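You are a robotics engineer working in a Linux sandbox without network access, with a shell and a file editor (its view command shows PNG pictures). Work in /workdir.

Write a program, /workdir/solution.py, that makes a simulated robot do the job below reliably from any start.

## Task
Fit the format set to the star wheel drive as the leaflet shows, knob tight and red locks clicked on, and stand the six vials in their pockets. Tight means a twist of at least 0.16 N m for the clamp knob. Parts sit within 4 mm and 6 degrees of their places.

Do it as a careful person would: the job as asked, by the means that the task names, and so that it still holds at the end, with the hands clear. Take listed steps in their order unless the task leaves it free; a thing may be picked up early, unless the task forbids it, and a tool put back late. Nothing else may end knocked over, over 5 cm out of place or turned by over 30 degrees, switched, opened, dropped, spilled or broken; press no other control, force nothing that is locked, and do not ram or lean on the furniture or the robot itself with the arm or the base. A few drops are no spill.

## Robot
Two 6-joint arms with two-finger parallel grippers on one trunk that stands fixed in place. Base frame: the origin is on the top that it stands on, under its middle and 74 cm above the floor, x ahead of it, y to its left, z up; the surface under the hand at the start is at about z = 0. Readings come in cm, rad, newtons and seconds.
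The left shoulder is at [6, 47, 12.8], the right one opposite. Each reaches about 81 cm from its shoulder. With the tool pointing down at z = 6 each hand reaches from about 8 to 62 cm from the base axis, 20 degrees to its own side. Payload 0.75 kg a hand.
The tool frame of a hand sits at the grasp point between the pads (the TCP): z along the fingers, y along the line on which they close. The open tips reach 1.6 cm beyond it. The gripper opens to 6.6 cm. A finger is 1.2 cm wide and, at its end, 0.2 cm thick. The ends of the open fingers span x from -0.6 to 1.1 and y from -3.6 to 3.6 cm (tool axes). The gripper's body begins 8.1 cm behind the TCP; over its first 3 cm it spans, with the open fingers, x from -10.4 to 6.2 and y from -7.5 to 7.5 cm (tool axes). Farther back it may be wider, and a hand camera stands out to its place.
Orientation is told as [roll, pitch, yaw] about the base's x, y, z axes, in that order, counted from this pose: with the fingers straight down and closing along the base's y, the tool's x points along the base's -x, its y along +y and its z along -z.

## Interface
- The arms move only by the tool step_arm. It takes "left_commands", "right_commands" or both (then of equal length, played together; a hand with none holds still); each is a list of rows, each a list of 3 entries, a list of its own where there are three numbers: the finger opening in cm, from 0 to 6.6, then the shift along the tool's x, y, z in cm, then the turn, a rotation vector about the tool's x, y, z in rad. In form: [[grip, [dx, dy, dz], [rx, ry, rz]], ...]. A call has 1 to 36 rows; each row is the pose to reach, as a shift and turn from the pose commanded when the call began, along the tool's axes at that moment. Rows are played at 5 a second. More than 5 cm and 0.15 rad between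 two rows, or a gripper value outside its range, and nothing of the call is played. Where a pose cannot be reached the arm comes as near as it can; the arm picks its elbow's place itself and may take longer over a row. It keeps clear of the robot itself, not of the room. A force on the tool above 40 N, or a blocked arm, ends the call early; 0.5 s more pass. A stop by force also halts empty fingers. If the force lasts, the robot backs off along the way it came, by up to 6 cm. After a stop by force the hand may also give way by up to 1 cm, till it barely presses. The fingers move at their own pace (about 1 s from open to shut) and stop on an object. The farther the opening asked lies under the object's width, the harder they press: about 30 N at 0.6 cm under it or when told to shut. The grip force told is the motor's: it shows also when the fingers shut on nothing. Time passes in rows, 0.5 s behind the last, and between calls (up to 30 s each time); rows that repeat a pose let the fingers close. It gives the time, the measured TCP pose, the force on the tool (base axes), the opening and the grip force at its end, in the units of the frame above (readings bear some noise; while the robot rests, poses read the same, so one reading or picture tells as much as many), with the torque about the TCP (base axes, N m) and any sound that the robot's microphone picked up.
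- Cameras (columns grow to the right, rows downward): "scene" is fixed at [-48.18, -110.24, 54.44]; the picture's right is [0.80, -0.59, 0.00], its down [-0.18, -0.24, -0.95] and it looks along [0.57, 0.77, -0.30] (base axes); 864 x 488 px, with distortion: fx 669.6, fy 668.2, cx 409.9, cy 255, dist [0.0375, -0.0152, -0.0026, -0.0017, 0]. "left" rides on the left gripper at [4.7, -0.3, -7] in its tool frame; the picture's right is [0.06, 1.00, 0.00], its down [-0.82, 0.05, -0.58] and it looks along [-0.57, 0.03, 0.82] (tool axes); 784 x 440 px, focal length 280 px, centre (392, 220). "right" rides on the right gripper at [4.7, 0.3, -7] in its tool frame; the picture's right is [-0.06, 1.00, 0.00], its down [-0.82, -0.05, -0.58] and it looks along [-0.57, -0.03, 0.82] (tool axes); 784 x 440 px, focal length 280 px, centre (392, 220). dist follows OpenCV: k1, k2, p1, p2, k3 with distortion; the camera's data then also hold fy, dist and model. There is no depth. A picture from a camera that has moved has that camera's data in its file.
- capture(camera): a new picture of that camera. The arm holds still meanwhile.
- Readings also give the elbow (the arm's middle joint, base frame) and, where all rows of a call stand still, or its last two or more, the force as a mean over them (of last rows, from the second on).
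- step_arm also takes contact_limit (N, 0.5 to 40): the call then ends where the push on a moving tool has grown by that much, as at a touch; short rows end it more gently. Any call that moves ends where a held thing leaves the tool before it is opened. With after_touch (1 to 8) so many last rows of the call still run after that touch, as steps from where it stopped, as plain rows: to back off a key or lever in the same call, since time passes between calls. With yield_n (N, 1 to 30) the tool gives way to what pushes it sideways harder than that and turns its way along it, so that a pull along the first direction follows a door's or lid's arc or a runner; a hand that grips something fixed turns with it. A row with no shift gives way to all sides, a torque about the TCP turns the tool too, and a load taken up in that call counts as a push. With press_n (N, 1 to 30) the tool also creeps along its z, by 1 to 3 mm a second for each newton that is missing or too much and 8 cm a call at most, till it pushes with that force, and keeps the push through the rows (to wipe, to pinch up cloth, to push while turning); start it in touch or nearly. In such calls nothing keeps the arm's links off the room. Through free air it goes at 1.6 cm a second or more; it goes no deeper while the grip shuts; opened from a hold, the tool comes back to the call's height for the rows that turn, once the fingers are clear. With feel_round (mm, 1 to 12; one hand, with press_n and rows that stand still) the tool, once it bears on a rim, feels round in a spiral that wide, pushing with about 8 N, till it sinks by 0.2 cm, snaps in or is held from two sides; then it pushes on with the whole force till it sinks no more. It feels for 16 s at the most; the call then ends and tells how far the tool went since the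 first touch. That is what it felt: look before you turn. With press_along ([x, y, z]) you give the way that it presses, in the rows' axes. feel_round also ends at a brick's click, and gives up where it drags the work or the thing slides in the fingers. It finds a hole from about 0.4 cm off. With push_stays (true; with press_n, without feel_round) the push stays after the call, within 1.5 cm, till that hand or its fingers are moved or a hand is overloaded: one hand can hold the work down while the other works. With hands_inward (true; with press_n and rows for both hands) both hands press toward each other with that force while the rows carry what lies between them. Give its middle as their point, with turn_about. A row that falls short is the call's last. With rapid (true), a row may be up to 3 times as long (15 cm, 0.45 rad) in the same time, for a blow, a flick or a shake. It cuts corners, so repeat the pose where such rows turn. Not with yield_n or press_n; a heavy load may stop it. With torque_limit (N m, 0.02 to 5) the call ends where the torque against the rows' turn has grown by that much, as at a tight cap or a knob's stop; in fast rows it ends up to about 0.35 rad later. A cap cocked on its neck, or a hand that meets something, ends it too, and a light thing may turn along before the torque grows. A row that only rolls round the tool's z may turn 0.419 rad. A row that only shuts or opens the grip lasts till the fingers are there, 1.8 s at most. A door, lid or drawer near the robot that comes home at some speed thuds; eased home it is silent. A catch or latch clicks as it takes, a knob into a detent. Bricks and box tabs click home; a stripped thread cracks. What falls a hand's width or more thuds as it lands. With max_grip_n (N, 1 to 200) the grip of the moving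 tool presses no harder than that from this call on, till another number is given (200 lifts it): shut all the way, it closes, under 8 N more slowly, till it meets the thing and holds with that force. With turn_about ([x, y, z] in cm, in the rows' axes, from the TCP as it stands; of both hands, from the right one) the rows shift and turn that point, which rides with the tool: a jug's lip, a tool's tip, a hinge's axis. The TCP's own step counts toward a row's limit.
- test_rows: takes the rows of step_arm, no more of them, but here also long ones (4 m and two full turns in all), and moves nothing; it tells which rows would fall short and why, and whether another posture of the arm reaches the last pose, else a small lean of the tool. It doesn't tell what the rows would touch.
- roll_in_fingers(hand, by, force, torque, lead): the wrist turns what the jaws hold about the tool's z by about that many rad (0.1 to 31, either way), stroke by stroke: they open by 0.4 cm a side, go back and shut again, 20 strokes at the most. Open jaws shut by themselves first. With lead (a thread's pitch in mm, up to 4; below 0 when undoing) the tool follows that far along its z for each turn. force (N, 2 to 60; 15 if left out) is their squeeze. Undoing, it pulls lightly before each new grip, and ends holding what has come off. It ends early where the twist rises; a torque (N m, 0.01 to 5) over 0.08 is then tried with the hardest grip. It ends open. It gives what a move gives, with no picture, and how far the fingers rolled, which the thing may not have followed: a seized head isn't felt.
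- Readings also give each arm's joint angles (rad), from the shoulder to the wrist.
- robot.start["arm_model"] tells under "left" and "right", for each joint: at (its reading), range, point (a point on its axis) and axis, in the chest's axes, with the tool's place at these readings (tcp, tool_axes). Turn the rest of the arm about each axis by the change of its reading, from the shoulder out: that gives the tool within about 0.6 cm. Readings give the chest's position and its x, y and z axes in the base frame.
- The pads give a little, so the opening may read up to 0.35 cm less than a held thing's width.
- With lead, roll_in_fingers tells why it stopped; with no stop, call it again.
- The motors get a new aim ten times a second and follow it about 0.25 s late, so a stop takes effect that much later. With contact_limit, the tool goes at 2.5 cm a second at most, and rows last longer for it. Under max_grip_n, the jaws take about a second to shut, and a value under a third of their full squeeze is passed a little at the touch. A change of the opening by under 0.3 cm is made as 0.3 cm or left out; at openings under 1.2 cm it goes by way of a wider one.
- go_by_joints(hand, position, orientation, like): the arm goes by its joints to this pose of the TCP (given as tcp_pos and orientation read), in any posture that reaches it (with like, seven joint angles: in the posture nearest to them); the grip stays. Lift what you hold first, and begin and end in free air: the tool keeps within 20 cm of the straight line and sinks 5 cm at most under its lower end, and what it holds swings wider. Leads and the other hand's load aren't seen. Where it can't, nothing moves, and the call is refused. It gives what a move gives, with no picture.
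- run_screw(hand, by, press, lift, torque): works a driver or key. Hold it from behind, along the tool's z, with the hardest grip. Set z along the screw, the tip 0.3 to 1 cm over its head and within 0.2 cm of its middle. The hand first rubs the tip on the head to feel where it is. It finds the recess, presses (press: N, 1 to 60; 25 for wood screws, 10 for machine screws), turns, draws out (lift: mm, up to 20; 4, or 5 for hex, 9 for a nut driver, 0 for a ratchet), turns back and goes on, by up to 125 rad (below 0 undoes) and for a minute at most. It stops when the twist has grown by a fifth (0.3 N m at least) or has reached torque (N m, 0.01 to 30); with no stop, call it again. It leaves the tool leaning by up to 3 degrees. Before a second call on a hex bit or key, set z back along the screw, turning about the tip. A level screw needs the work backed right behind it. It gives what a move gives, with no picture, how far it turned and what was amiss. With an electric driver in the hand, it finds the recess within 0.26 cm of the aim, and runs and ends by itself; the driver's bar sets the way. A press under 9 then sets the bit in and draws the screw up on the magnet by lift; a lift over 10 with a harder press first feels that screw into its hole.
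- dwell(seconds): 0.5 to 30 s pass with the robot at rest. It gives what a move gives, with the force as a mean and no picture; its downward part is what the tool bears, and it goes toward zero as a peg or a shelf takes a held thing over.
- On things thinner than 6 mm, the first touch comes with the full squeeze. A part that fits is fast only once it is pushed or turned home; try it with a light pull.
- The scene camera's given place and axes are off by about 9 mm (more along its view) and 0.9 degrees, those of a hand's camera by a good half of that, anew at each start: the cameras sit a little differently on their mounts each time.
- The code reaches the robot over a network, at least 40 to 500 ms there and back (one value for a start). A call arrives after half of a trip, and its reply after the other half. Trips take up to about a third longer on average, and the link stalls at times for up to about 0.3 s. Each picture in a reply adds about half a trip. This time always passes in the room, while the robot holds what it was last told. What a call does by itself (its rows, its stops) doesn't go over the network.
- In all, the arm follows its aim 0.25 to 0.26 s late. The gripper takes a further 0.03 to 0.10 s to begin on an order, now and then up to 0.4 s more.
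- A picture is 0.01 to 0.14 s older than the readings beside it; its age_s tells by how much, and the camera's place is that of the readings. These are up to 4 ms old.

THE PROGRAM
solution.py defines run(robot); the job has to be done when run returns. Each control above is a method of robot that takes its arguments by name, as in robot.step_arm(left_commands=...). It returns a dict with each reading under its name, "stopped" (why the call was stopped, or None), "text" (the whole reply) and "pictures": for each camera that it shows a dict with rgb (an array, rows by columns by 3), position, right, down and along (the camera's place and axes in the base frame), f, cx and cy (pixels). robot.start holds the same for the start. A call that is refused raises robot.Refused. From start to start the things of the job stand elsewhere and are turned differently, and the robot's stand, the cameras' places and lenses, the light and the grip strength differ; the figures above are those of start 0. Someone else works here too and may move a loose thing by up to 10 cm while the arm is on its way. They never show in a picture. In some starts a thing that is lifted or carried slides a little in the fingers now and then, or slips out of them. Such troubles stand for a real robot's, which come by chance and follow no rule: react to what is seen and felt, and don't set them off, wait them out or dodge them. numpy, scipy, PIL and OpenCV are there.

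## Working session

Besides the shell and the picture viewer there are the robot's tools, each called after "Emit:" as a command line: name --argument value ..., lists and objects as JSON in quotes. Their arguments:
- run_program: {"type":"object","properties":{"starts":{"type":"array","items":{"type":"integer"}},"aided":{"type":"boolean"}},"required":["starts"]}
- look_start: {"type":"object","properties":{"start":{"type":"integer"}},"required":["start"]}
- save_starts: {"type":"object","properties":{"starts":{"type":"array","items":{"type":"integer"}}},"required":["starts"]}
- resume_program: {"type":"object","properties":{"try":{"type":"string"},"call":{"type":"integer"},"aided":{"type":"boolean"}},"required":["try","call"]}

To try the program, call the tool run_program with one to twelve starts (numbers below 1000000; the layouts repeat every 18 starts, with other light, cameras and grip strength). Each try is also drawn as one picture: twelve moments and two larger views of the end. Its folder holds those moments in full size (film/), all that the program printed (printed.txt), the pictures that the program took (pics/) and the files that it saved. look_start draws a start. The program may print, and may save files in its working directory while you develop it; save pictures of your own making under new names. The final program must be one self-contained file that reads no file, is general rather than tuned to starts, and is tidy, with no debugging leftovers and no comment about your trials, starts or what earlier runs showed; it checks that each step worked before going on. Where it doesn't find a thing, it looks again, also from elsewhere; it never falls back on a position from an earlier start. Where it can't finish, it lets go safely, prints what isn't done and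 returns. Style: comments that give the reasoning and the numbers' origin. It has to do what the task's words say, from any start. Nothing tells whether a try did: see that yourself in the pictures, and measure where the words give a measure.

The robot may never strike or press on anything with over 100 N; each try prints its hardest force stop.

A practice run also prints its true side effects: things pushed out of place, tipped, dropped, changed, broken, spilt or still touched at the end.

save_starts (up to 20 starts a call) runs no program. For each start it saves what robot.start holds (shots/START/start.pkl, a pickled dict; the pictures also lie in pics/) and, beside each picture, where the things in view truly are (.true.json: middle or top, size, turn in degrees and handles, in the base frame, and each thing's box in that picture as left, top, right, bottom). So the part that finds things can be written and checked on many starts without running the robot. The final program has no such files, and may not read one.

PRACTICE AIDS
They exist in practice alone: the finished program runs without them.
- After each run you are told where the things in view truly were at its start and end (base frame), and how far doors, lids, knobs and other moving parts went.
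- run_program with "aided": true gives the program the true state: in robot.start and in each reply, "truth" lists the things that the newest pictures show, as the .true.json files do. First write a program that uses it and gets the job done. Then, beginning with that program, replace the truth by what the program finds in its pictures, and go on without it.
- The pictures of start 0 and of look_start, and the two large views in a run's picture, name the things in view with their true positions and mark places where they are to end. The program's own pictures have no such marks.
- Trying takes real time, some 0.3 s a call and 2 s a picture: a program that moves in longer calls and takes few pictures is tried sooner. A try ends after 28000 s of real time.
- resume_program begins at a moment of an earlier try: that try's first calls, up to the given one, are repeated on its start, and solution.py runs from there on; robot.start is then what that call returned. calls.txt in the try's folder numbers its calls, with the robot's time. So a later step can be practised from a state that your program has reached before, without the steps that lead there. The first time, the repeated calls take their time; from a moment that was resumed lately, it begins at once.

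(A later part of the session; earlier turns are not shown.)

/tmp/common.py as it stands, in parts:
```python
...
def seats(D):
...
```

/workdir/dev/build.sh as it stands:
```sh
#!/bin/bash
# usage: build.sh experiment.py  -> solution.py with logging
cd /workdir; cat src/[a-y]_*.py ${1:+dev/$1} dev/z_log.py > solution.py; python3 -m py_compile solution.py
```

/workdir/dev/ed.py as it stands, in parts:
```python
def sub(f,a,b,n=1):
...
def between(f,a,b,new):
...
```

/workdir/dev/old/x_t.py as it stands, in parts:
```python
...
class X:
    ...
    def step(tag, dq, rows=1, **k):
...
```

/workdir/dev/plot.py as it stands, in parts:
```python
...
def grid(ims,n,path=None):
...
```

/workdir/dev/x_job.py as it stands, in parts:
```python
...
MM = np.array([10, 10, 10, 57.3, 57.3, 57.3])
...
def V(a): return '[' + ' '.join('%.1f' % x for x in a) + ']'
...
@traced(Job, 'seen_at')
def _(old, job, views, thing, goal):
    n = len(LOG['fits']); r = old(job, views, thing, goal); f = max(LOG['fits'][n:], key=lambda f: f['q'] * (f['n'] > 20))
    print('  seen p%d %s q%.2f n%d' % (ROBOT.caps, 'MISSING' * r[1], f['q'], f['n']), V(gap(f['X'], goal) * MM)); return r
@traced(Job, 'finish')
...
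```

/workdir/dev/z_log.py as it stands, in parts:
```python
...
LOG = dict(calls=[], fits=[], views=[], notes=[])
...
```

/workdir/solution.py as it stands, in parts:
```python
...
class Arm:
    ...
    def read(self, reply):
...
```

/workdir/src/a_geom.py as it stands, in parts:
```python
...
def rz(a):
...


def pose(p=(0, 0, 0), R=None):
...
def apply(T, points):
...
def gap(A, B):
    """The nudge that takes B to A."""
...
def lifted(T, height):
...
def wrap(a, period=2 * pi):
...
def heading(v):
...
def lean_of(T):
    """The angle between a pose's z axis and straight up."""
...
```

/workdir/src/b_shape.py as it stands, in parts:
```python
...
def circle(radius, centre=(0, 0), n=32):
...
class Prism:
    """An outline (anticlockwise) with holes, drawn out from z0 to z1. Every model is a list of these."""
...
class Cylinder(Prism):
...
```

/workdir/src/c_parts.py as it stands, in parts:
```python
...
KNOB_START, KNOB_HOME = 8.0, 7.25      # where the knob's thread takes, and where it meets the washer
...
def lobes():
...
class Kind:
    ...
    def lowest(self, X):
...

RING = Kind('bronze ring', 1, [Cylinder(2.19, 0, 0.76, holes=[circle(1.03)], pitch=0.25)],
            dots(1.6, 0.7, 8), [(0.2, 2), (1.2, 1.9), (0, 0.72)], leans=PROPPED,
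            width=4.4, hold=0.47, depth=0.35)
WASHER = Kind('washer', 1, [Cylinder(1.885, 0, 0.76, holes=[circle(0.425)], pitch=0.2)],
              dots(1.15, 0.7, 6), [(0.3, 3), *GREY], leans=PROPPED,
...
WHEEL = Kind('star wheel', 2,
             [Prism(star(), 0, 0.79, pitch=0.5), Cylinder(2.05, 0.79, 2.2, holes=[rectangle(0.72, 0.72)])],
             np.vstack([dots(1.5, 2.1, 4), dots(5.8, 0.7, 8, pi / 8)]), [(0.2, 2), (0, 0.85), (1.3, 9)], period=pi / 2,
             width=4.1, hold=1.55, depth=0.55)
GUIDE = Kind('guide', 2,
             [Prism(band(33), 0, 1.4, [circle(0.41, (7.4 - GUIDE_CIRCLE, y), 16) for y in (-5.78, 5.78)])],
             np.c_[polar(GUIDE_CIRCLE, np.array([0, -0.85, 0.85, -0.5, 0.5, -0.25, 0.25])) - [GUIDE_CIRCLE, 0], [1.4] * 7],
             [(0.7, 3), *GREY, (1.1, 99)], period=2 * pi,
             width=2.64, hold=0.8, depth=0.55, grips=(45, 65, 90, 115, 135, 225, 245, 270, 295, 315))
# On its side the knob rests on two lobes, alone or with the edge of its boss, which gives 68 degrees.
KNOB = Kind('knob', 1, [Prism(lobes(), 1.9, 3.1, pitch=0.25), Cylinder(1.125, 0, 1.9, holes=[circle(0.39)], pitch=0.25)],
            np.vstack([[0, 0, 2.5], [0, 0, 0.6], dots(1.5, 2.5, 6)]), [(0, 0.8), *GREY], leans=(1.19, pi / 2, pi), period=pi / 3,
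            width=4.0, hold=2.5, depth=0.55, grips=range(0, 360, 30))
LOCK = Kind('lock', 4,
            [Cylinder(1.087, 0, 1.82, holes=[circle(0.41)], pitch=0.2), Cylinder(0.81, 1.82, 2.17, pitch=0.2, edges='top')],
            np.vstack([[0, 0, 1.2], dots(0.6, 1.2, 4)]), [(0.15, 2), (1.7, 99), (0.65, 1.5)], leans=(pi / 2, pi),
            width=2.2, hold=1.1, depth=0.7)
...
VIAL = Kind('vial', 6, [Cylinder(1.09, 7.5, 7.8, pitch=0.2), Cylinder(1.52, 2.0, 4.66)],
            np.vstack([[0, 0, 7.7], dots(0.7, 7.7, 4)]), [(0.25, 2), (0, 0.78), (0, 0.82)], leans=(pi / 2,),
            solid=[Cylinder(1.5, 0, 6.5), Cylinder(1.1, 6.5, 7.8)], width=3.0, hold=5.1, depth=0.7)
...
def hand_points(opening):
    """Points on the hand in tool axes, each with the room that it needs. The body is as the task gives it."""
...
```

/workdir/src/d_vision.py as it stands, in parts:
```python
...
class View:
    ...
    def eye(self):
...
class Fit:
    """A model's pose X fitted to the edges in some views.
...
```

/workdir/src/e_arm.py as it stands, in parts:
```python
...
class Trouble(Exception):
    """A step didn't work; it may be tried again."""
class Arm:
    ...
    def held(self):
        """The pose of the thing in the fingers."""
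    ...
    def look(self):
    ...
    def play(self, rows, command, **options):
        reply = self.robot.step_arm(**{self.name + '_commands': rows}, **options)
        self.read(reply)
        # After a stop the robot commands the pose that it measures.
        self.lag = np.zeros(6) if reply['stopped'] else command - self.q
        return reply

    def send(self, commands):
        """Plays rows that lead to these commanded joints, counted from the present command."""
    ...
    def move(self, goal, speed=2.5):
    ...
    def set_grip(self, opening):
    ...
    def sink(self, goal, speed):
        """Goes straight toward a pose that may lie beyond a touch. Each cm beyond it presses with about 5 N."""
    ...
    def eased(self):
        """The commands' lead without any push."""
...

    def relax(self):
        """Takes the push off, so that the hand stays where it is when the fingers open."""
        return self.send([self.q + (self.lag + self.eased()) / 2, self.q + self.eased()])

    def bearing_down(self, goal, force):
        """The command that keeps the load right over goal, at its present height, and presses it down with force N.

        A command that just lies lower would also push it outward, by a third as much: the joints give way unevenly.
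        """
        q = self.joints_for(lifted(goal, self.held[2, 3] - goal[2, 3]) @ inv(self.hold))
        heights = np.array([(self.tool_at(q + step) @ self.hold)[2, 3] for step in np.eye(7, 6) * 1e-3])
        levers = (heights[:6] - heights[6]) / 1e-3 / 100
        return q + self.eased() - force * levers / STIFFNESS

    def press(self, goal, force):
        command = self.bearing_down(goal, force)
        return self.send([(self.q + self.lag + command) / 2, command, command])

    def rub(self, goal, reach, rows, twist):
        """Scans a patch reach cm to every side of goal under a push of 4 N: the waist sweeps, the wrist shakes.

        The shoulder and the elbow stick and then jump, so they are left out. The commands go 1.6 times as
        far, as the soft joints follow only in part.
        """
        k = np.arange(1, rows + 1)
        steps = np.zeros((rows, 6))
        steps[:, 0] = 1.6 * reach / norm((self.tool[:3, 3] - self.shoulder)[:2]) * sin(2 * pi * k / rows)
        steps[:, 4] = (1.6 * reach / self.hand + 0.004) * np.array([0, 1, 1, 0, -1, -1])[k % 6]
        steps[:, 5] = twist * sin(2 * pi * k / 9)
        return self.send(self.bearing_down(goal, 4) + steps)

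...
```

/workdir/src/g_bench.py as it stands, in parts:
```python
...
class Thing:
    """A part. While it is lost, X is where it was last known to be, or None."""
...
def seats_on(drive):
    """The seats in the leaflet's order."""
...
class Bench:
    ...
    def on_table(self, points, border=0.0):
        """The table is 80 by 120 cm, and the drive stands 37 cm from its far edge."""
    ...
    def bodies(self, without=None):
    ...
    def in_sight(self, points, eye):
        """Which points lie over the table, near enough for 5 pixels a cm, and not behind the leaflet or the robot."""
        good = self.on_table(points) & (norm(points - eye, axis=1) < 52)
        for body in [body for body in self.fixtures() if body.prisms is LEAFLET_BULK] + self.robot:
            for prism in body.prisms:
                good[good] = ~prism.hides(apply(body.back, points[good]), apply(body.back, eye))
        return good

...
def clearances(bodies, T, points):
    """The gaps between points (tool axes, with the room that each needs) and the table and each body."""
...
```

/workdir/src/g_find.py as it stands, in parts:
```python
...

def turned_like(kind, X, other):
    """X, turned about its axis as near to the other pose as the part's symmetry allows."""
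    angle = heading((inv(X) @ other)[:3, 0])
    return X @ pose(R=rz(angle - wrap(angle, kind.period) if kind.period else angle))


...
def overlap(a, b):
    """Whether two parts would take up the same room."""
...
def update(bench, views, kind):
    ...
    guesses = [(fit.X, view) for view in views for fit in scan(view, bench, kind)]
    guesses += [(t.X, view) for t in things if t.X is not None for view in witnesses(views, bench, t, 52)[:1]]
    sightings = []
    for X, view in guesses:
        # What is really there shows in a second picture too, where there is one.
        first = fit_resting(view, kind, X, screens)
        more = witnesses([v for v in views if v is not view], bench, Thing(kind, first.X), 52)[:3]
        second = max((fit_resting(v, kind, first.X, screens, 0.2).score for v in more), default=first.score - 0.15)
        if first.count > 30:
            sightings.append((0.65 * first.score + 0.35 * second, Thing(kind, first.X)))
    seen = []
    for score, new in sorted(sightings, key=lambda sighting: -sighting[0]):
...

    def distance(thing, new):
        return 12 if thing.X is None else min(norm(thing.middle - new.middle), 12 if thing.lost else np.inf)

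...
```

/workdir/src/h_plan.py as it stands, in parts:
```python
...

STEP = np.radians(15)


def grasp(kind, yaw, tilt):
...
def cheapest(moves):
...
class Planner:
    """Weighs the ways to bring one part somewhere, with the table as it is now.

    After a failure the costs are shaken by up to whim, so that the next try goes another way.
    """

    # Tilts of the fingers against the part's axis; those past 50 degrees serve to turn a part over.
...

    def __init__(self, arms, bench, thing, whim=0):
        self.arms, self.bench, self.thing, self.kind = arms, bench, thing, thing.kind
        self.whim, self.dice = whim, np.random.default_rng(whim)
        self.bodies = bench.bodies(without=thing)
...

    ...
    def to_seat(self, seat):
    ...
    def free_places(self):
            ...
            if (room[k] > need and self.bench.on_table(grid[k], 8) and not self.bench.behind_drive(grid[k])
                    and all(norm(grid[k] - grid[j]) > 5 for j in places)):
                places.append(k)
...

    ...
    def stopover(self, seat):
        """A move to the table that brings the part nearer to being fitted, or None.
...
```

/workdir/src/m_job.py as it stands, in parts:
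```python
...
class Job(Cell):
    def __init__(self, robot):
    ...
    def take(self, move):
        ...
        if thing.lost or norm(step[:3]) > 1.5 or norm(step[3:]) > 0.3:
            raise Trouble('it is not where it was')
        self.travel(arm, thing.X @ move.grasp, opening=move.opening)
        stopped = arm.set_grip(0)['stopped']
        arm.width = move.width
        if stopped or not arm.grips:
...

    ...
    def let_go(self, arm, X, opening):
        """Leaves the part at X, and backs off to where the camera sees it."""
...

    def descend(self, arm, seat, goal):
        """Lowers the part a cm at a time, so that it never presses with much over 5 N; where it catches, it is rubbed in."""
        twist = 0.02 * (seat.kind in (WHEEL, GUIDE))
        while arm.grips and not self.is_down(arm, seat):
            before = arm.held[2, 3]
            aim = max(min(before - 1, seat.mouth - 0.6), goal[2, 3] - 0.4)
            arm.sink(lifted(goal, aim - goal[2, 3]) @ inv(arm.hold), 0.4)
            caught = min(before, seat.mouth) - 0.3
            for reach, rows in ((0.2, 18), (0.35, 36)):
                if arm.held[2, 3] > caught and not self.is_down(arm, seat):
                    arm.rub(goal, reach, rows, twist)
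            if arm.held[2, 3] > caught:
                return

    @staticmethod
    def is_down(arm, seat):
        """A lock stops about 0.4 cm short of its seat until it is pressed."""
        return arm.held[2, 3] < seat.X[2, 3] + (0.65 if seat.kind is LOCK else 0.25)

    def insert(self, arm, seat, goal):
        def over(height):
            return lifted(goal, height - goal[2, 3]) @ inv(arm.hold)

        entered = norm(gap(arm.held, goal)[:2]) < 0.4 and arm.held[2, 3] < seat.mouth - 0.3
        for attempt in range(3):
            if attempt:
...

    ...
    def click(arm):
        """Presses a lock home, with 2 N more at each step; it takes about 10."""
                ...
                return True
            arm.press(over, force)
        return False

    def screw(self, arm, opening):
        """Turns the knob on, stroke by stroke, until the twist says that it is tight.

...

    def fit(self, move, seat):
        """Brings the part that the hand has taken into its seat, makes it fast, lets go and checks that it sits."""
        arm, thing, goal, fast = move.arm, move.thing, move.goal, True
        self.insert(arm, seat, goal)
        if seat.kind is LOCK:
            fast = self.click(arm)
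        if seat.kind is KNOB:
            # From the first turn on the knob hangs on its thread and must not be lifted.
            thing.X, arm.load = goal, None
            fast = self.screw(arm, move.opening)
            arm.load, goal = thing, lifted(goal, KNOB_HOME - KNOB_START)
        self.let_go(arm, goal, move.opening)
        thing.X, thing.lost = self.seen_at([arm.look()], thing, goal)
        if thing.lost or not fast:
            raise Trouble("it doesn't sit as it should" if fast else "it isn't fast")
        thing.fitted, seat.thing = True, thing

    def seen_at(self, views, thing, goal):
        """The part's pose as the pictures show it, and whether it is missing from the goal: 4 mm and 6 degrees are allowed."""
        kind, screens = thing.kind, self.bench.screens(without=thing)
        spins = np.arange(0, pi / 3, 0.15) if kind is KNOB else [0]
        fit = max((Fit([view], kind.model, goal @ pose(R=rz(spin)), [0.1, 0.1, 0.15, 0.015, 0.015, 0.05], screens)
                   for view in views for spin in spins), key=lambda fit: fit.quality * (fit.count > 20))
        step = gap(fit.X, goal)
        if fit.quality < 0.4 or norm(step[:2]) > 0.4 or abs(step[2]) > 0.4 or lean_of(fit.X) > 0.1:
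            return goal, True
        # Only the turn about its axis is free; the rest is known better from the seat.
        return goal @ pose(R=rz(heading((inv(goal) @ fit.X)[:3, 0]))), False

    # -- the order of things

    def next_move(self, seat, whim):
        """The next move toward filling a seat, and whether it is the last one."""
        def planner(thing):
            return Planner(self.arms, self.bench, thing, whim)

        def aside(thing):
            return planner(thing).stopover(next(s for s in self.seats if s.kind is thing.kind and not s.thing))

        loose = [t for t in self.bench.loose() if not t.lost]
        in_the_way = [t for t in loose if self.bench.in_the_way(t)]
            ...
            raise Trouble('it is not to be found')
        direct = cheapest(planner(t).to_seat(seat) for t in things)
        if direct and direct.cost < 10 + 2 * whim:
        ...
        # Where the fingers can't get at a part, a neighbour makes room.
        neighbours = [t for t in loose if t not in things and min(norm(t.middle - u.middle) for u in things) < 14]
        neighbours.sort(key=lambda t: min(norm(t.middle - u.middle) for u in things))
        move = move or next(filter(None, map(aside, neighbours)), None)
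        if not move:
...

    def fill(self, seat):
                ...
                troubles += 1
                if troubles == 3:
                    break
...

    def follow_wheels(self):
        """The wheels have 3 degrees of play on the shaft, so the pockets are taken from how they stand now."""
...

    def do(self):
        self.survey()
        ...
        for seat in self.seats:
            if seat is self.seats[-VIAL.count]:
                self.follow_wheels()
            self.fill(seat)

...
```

```bash
cd /workdir/dev; cat > e1.py <<'E'
from ed import *
sub('c_parts.py',"Cylinder(2.19, 0, 0.76, holes","Cylinder(2.2, 0, 0.8, holes")
sub('c_parts.py',"Cylinder(1.885, 0, 0.76, holes=[circle(0.425)]","Cylinder(1.89, 0, 0.8, holes=[circle(0.43)]")
sub('c_parts.py',"Cylinder(1.087, 0, 1.82, holes=[circle(0.41)], pitch=0.2), Cylinder(0.81, 1.82, 2.17,","Cylinder(1.095, 0, 1.85, holes=[circle(0.41)], pitch=0.2), Cylinder(0.81, 1.85, 2.2,")
sub('c_parts.py',"Prism(lobes(), 1.9, 3.1, pitch=0.25), Cylinder(1.125, 0, 1.9,","Prism(lobes(), 1.95, 3.15, pitch=0.25), Cylinder(1.11, 0, 1.95,")
# tracker
sub('g_bench.py',"""        \"\"\"Which points lie over the table, near enough for 5 pixels a cm, and not behind the leaflet or the robot.\"\"\"
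        good = self.on_table(points) & (norm(points - eye, axis=1) < 52)
""","""        \"\"\"Which points lie over the table, not behind the leaflet or the robot, and where the camera sees
        them at 5 pixels a cm or more and from over 22 degrees up; flatter than that, any edge looks like a disc.\"\"\"
        far = norm(points - eye, axis=1)
        good = self.on_table(points) & (far < 52) & (eye[2] - points[:, 2] > 0.38 * far)
""")
between('g_find.py',"        if first.count > 30:\n","    def distance(thing",'''        # A camera's error may put a part a mm into the table, where no finger could go.
        new = Thing(kind, lifted(first.X, max(-kind.lowest(first.X)[2], 0)))
        # It takes less to confirm a part where one was expected than to find one elsewhere.
        expected = any(t.X is not None and norm(t.middle - new.middle) < 1 for t in things)
        if first.count > 30:
            sightings.append((0.65 * first.score + 0.35 * second + 0.13 * expected, new))
    seen = []
    for score, new in sorted(sightings, key=lambda sighting: -sighting[0]):
        if score > 0.58 and len(seen) < len(things) and not any(overlap(new, t) for t in others + seen):
            seen.append(new)

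''')
# arm
between('e_arm.py',"    def relax(self):","    def bearing_down",'''    def glide(self, command, rest=0):
        """Brings the command there in steps of 0.03 rad at most, and keeps it for rest rows more."""
        now = self.q + self.lag
        return self.send([*np.linspace(now, command, int(abs(command - now).max() / 0.03) + 3)[1:]] + [command] * rest)

    def relax(self):
        """Takes the push off, so that the hand stays where it is when the fingers open."""
        return self.glide(self.q + self.eased())

''')
between('e_arm.py',"    def press(self, goal, force):","    def rub(","")
sub('e_arm.py',"""        reply = self.robot.step_arm(**{self.name + '_commands': rows}, **options)
""","""        try:
            reply = self.robot.step_arm(**{self.name + '_commands': rows}, **options)
        except self.robot.Refused as refusal:
            raise Trouble(f'a move was refused ({refusal})') from refusal
""")
sub('m_job.py',"arm.press(over, force)","arm.glide(arm.bearing_down(over, force), rest=1)")
# planner: keep away
sub('h_plan.py',"""    After a failure the costs are shaken by up to whim, so that the next try goes another way.
""","""    After a failure the costs are shaken by up to whim, so that the next try goes another way.
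    If the part is set down, then beyond the hand's span from the parts in shunned.
""")
sub('h_plan.py',"def __init__(self, arms, bench, thing, whim=0):","def __init__(self, arms, bench, thing, whim=0, shunned=()):")
sub('h_plan.py',"        self.whim, self.dice = whim, np.random.default_rng(whim)","        self.whim, self.dice, self.shunned = whim, np.random.default_rng(whim), shunned")
sub('h_plan.py',"""                    and all(norm(grid[k] - grid[j]) > 5 for j in places)):""","""                    and all(norm(grid[k] - t.middle) > HAND_SPAN for t in self.shunned)
                    and all(norm(grid[k] - grid[j]) > 5 for j in places)):""")
sub('h_plan.py',"STEP = np.radians(15)\n","STEP = np.radians(15)\nHAND_SPAN = 14     # nothing that stands farther than this from a part is in the hand's way\n")
between('m_job.py',"        def planner(thing):","        loose = [",'''        def aside(thing, shunned=()):
            own_seat = next(s for s in self.seats if s.kind is thing.kind and not s.thing)
            return Planner(self.arms, self.bench, thing, whim, shunned).stopover(own_seat)

''')
sub('m_job.py',"cheapest(planner(t).to_seat(seat) for t in things)","cheapest(Planner(self.arms, self.bench, t, whim).to_seat(seat) for t in things)")
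sub('m_job.py',"for u in things) < 14]","for u in things) < HAND_SPAN]")
sub('m_job.py',"next(filter(None, map(aside, neighbours)), None)","next(filter(None, (aside(t, things) for t in neighbours)), None)")
# take
sub('m_job.py',"""            raise Trouble('it is not where it was')
""","""            raise Trouble('it is not where it was')
        if clearances(self.bench.bodies(without=thing), thing.X @ move.grasp, hand_points(move.opening)).min() < -0.3:
            raise Trouble('something is in the way now')
""")
between('m_job.py',"    def descend(self","    def insert(",'''    def descend(self, arm, seat, goal):
        """Lowers the part a cm at a time, so that it never presses with much over 5 N; where it catches, it is rubbed in."""
        twist = 0.02 * (seat.kind in (WHEEL, GUIDE))
        bottom = goal[2, 3] - 0.4
        while arm.grips:
            before = arm.held[2, 3]
            aim = max(min(before - 1, seat.mouth - 0.6), bottom)
            arm.sink(lifted(goal, aim - goal[2, 3]) @ inv(arm.hold), 0.4)
            caught = min(before, seat.mouth) - 0.3
            for reach, rows in ((0.2, 18), (0.35, 36)):
                if arm.held[2, 3] > caught and not self.is_down(arm, seat):
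                    arm.rub(goal, reach, rows, twist)
            if arm.held[2, 3] > caught or aim == bottom and self.is_down(arm, seat):
                return

    @staticmethod
    def is_down(arm, seat):
        """Heights are good to 0.25 cm. A lock stops 0.5 cm short until it is pressed, and the knob enters by only 0.5."""
        return arm.held[2, 3] < seat.X[2, 3] + {LOCK: 0.9, KNOB: 0.3}.get(seat.kind, 0.5)

''')
between('m_job.py',"    def fit(self, move, seat):","    # -- the order of things",'''    def fit(self, move, seat):
        """Brings the part that the hand has taken into its seat, makes it fast, lets go and checks that it sits."""
        arm, thing, goal, fast = move.arm, move.thing, move.goal, True
        self.insert(arm, seat, goal)
        if seat.kind is LOCK:
            fast = self.click(arm)
        if seat.kind is KNOB:
            # From now on the knob hangs on its thread and must not be lifted.
            thing.X, arm.load = spun_like(goal, arm.held), None
            self.centre_grip(move)
            fast = self.screw(arm, move.opening)
            arm.load, goal = thing, lifted(goal, KNOB_HOME - KNOB_START)
        self.let_go(arm, goal, move.opening)
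        view = arm.look()
        X = self.seen_at(view, thing)
        thing.lost = X is None
        if thing.lost:
            raise Trouble('it is not in its seat')
        # The task allows 4 mm and 6 degrees.
        thing.X, step = X, gap(X, goal)
        if norm(step[:2]) > 0.4 or abs(step[2]) > 0.4 or lean_of(X) > 0.1:
            raise Trouble("it doesn't sit as it should")
        if not fast:
            raise Trouble("it isn't fast")
        # Only the turn about its axis is free; the rest is known better from the seat.
        thing.X, thing.fitted, seat.thing = spun_like(goal, X), True, thing
        self.follow_wheel(view)

    def seen_at(self, view, thing):
        """A part's pose as the picture shows it, or None if it isn't about where it was left."""
        kind, screens = thing.kind, self.bench.screens(without=thing)
        spins = np.arange(0, pi / 3, 0.15) if kind is KNOB else [0]
        fit = max((Fit([view], kind.model, thing.X @ pose(R=rz(spin)), [0.1, 0.1, 0.15, 0.015, 0.015, 0.05], screens)
                   for spin in spins), key=lambda fit: fit.quality * (fit.count > 20))
        return fit.X if fit.quality > 0.4 else None

    def follow_wheel(self, view):
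        """The wheels have 3 degrees of play on the shaft, so the pockets are taken from how the upper one stands now.

        The vials are aimed a little toward the middle of the play, so that they don't push the wheels farther out.
        """
        wheel, drive = self.seats[2].thing, self.bench.drive
        X = self.seen_at(view, wheel) if wheel else None
        if X is not None:
            wheel.X = spun_like(wheel.X, X)
            turn = wrap(heading(X[:3, 0]) - heading(drive[:3, 0]), pi / 4)
            for seat, turned in zip(self.seats, seats_on(drive @ pose(R=rz(0.7 * turn)))):
                if seat.kind is VIAL:
                    seat.X = turned.X

''')
between('m_job.py',"    def follow_wheels(self):","    def do(self)","")
sub('m_job.py',"""            if seat is self.seats[-VIAL.count]:
                self.follow_wheels()
""","")
sub('m_job.py',"    def screw(self, arm, opening):",'''    @staticmethod
    def centre_grip(move):
        """The wrist turns only about the tool's own axis, so a knob that has slid in the fingers is taken anew."""
        arm = move.arm
        if norm(apply(arm.hold, [[0, 0, 0], [0, 0, KNOB.height]])[:, :2], axis=1).max() > 0.25:
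            arm.relax()
            arm.set_grip(move.opening)
            arm.move(move.thing.X @ move.grasp, 0.5)
            arm.set_grip(0)

    def screw(self, arm, opening):''')
sub('g_find.py',"def turned_like(kind, X, other):",'''def spun_like(X, other):
    """X, turned about its axis as the other pose is."""
    return X @ pose(R=rz(heading((inv(X) @ other)[:3, 0])))


def turned_like(kind, X, other):''')
sub('m_job.py',"if troubles == 3:","if troubles == 5:")
sub('/workdir/dev/x_job.py',"""def _(old, job, views, thing, goal):
    n = len(LOG['fits']); r = old(job, views, thing, goal); f = max(LOG['fits'][n:], key=lambda f: f['q'] * (f['n'] > 20))
    print('  seen p%d %s q%.2f n%d' % (ROBOT.caps, 'MISSING' * r[1], f['q'], f['n']), V(gap(f['X'], goal) * MM)); return r""",
"""def _(old, job, view, thing):
    n = len(LOG['fits']); r = old(job, view, thing); f = max(LOG['fits'][n:], key=lambda f: f['q'] * (f['n'] > 20))
    if not thing.fitted: print('  seen p%d %s q%.2f n%d' % (ROBOT.caps, 'MISSING' * (r is None), f['q'], f['n']), V(gap(f['X'], thing.X) * MM))
    return r""")
E
python3 e1.py; cat t6.py | head -40; time python3 t6.py 2>&1 | tail -12
```

```text
from t3 import *
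_fr=None
for s in map(int,sys.argv[1:]):
    arms,b,views,truth=prepared(s); print('START',s,len(truth)); use=views
    for kind in KINDS:
        t0=time.time(); update(b,use,kind); T=[t for t in truth if NAMES[t['name']] is kind]; out=[]
        for t in b.loose(kind):
            if t.X is None: out.append('MISSING'); continue
            d=[norm(t.middle-true_middle(u)) for u in T]; q=max(fit_resting(v,kind,t.X).quality for v in witnesses(views,b,t,52)[:3] or views[:1])
            if d and min(d)<1.5: out.append('%.1f/%.2f%s'%(min(d),q,'' if abs(np.degrees(lean_of(t.X))-T[int(np.argmin(d))]['tilt'])<8 else 'TILT%d'%np.degrees(lean_of(t.X))))
            else: out.append('%s%s/%.2f/%d'%('new' if len(T)<kind.count else 'WRONG',np.round(t.middle).astype(int).tolist(),q,np.degrees(lean_of(t.X))))
        print('  %s %.0fs'%(kind.name[:6],time.time()-t0),' '.join(out),end=';')
    print()
real	0m0.300s
user	0m0.226s
sys	0m0.042s
```

```bash
cd /workdir/dev; ./build.sh x_job.py; python3 -c "import ast;ast.parse(open('/workdir/solution.py').read())"; (python3 t6.py 0 5 7 8 9 > /tmp/t6a.txt 2>&1 &); python3 t6.py 10 12 14 15 > /tmp/t6b.txt 2>&1; sleep 100; cat /tmp/t6a.txt /tmp/t6b.txt | sed 's/[0-9]\.[0-9]\/0\.[0-9][0-9]\b/./g' | cut -c1-330
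```

```text
Still running in the background as job /tmp/bash_jobs.1000/4b206a4db16b (pid 4755).
```

```bash
cat /tmp/bash_jobs.1000/4b206a4db16b/stdout; cat /tmp/t6a.txt | tail -2 | cut -c1-200
```

```text
START 10 16
  star w 24s . .;  guide 41s . .;  bronze 5s .;  lock 15s . . new[48, -10, 1]/0.80/0 .;  vial 12s . . . . . .;  knob 86s .;  washer 26s .;
START 12 16
  star w 23s . .;  guide 35s . .;  bronze 5s .;  lock 11s . . new[56, -32, 1]/0.83/0 .;  vial 12s . . . . . .;  knob 71s .;  washer 28s .;
START 14 16
  star w 19s . .;  guide 35s . .;  bronze 4s .;  lock 11s new[15, -6, 1]/0.87/0 . . .;  vial 16s . . . . . .;  knob 79s .;  washer 32s .;
START 15 16
  star w 29s . .;  guide 42s . .;  bronze 5s .;  lock 13s . . . new[41, -20, 1]/0.83/0;  vial 15s . . . . . .;  knob 56s .;  washer 27s .;
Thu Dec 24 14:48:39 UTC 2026
```

```bash
sleep 120; cat /tmp/t6a.txt | sed 's/[0-9]\.[0-9]\/0\.[0-9][0-9]\b/./g' | cut -c1-330; pgrep -f t6.py
```

```text
START 0 16
  star w 22s . .;  guide 37s . .;  bronze 5s .;  lock 10s . new[-1, -22, 1]/0.92/0 . .;  vial 15s . . . . . .;  knob 62s .;  washer 27s .;
START 5 17
  star w 21s . .;  guide 39s . .;  bronze 6s .;  lock 8s . . . .;  vial 15s . . . . . .;  knob 63s .;  washer 24s .;
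START 7 17
  star w 27s . .;  guide 38s . .;  bronze 5s .;  lock 17s . . . .;  vial 17s . . . . . .;  knob 73s .;  washer 25s .;
START 8 16
  star w 22s . .;  guide 40s . .;  bronze 6s .;  lock 11s . . new[18, -21, 1]/0.87/0 .;  vial 12s . . . . . .;  knob 60s .;  washer 27s .;
START 9 17
  star w 25s . .;  guide 40s . .;  bronze 5s .;  lock 14s . . . .;  vial 17s . . . . . .;  knob 67s .;  washer 28s .;
```

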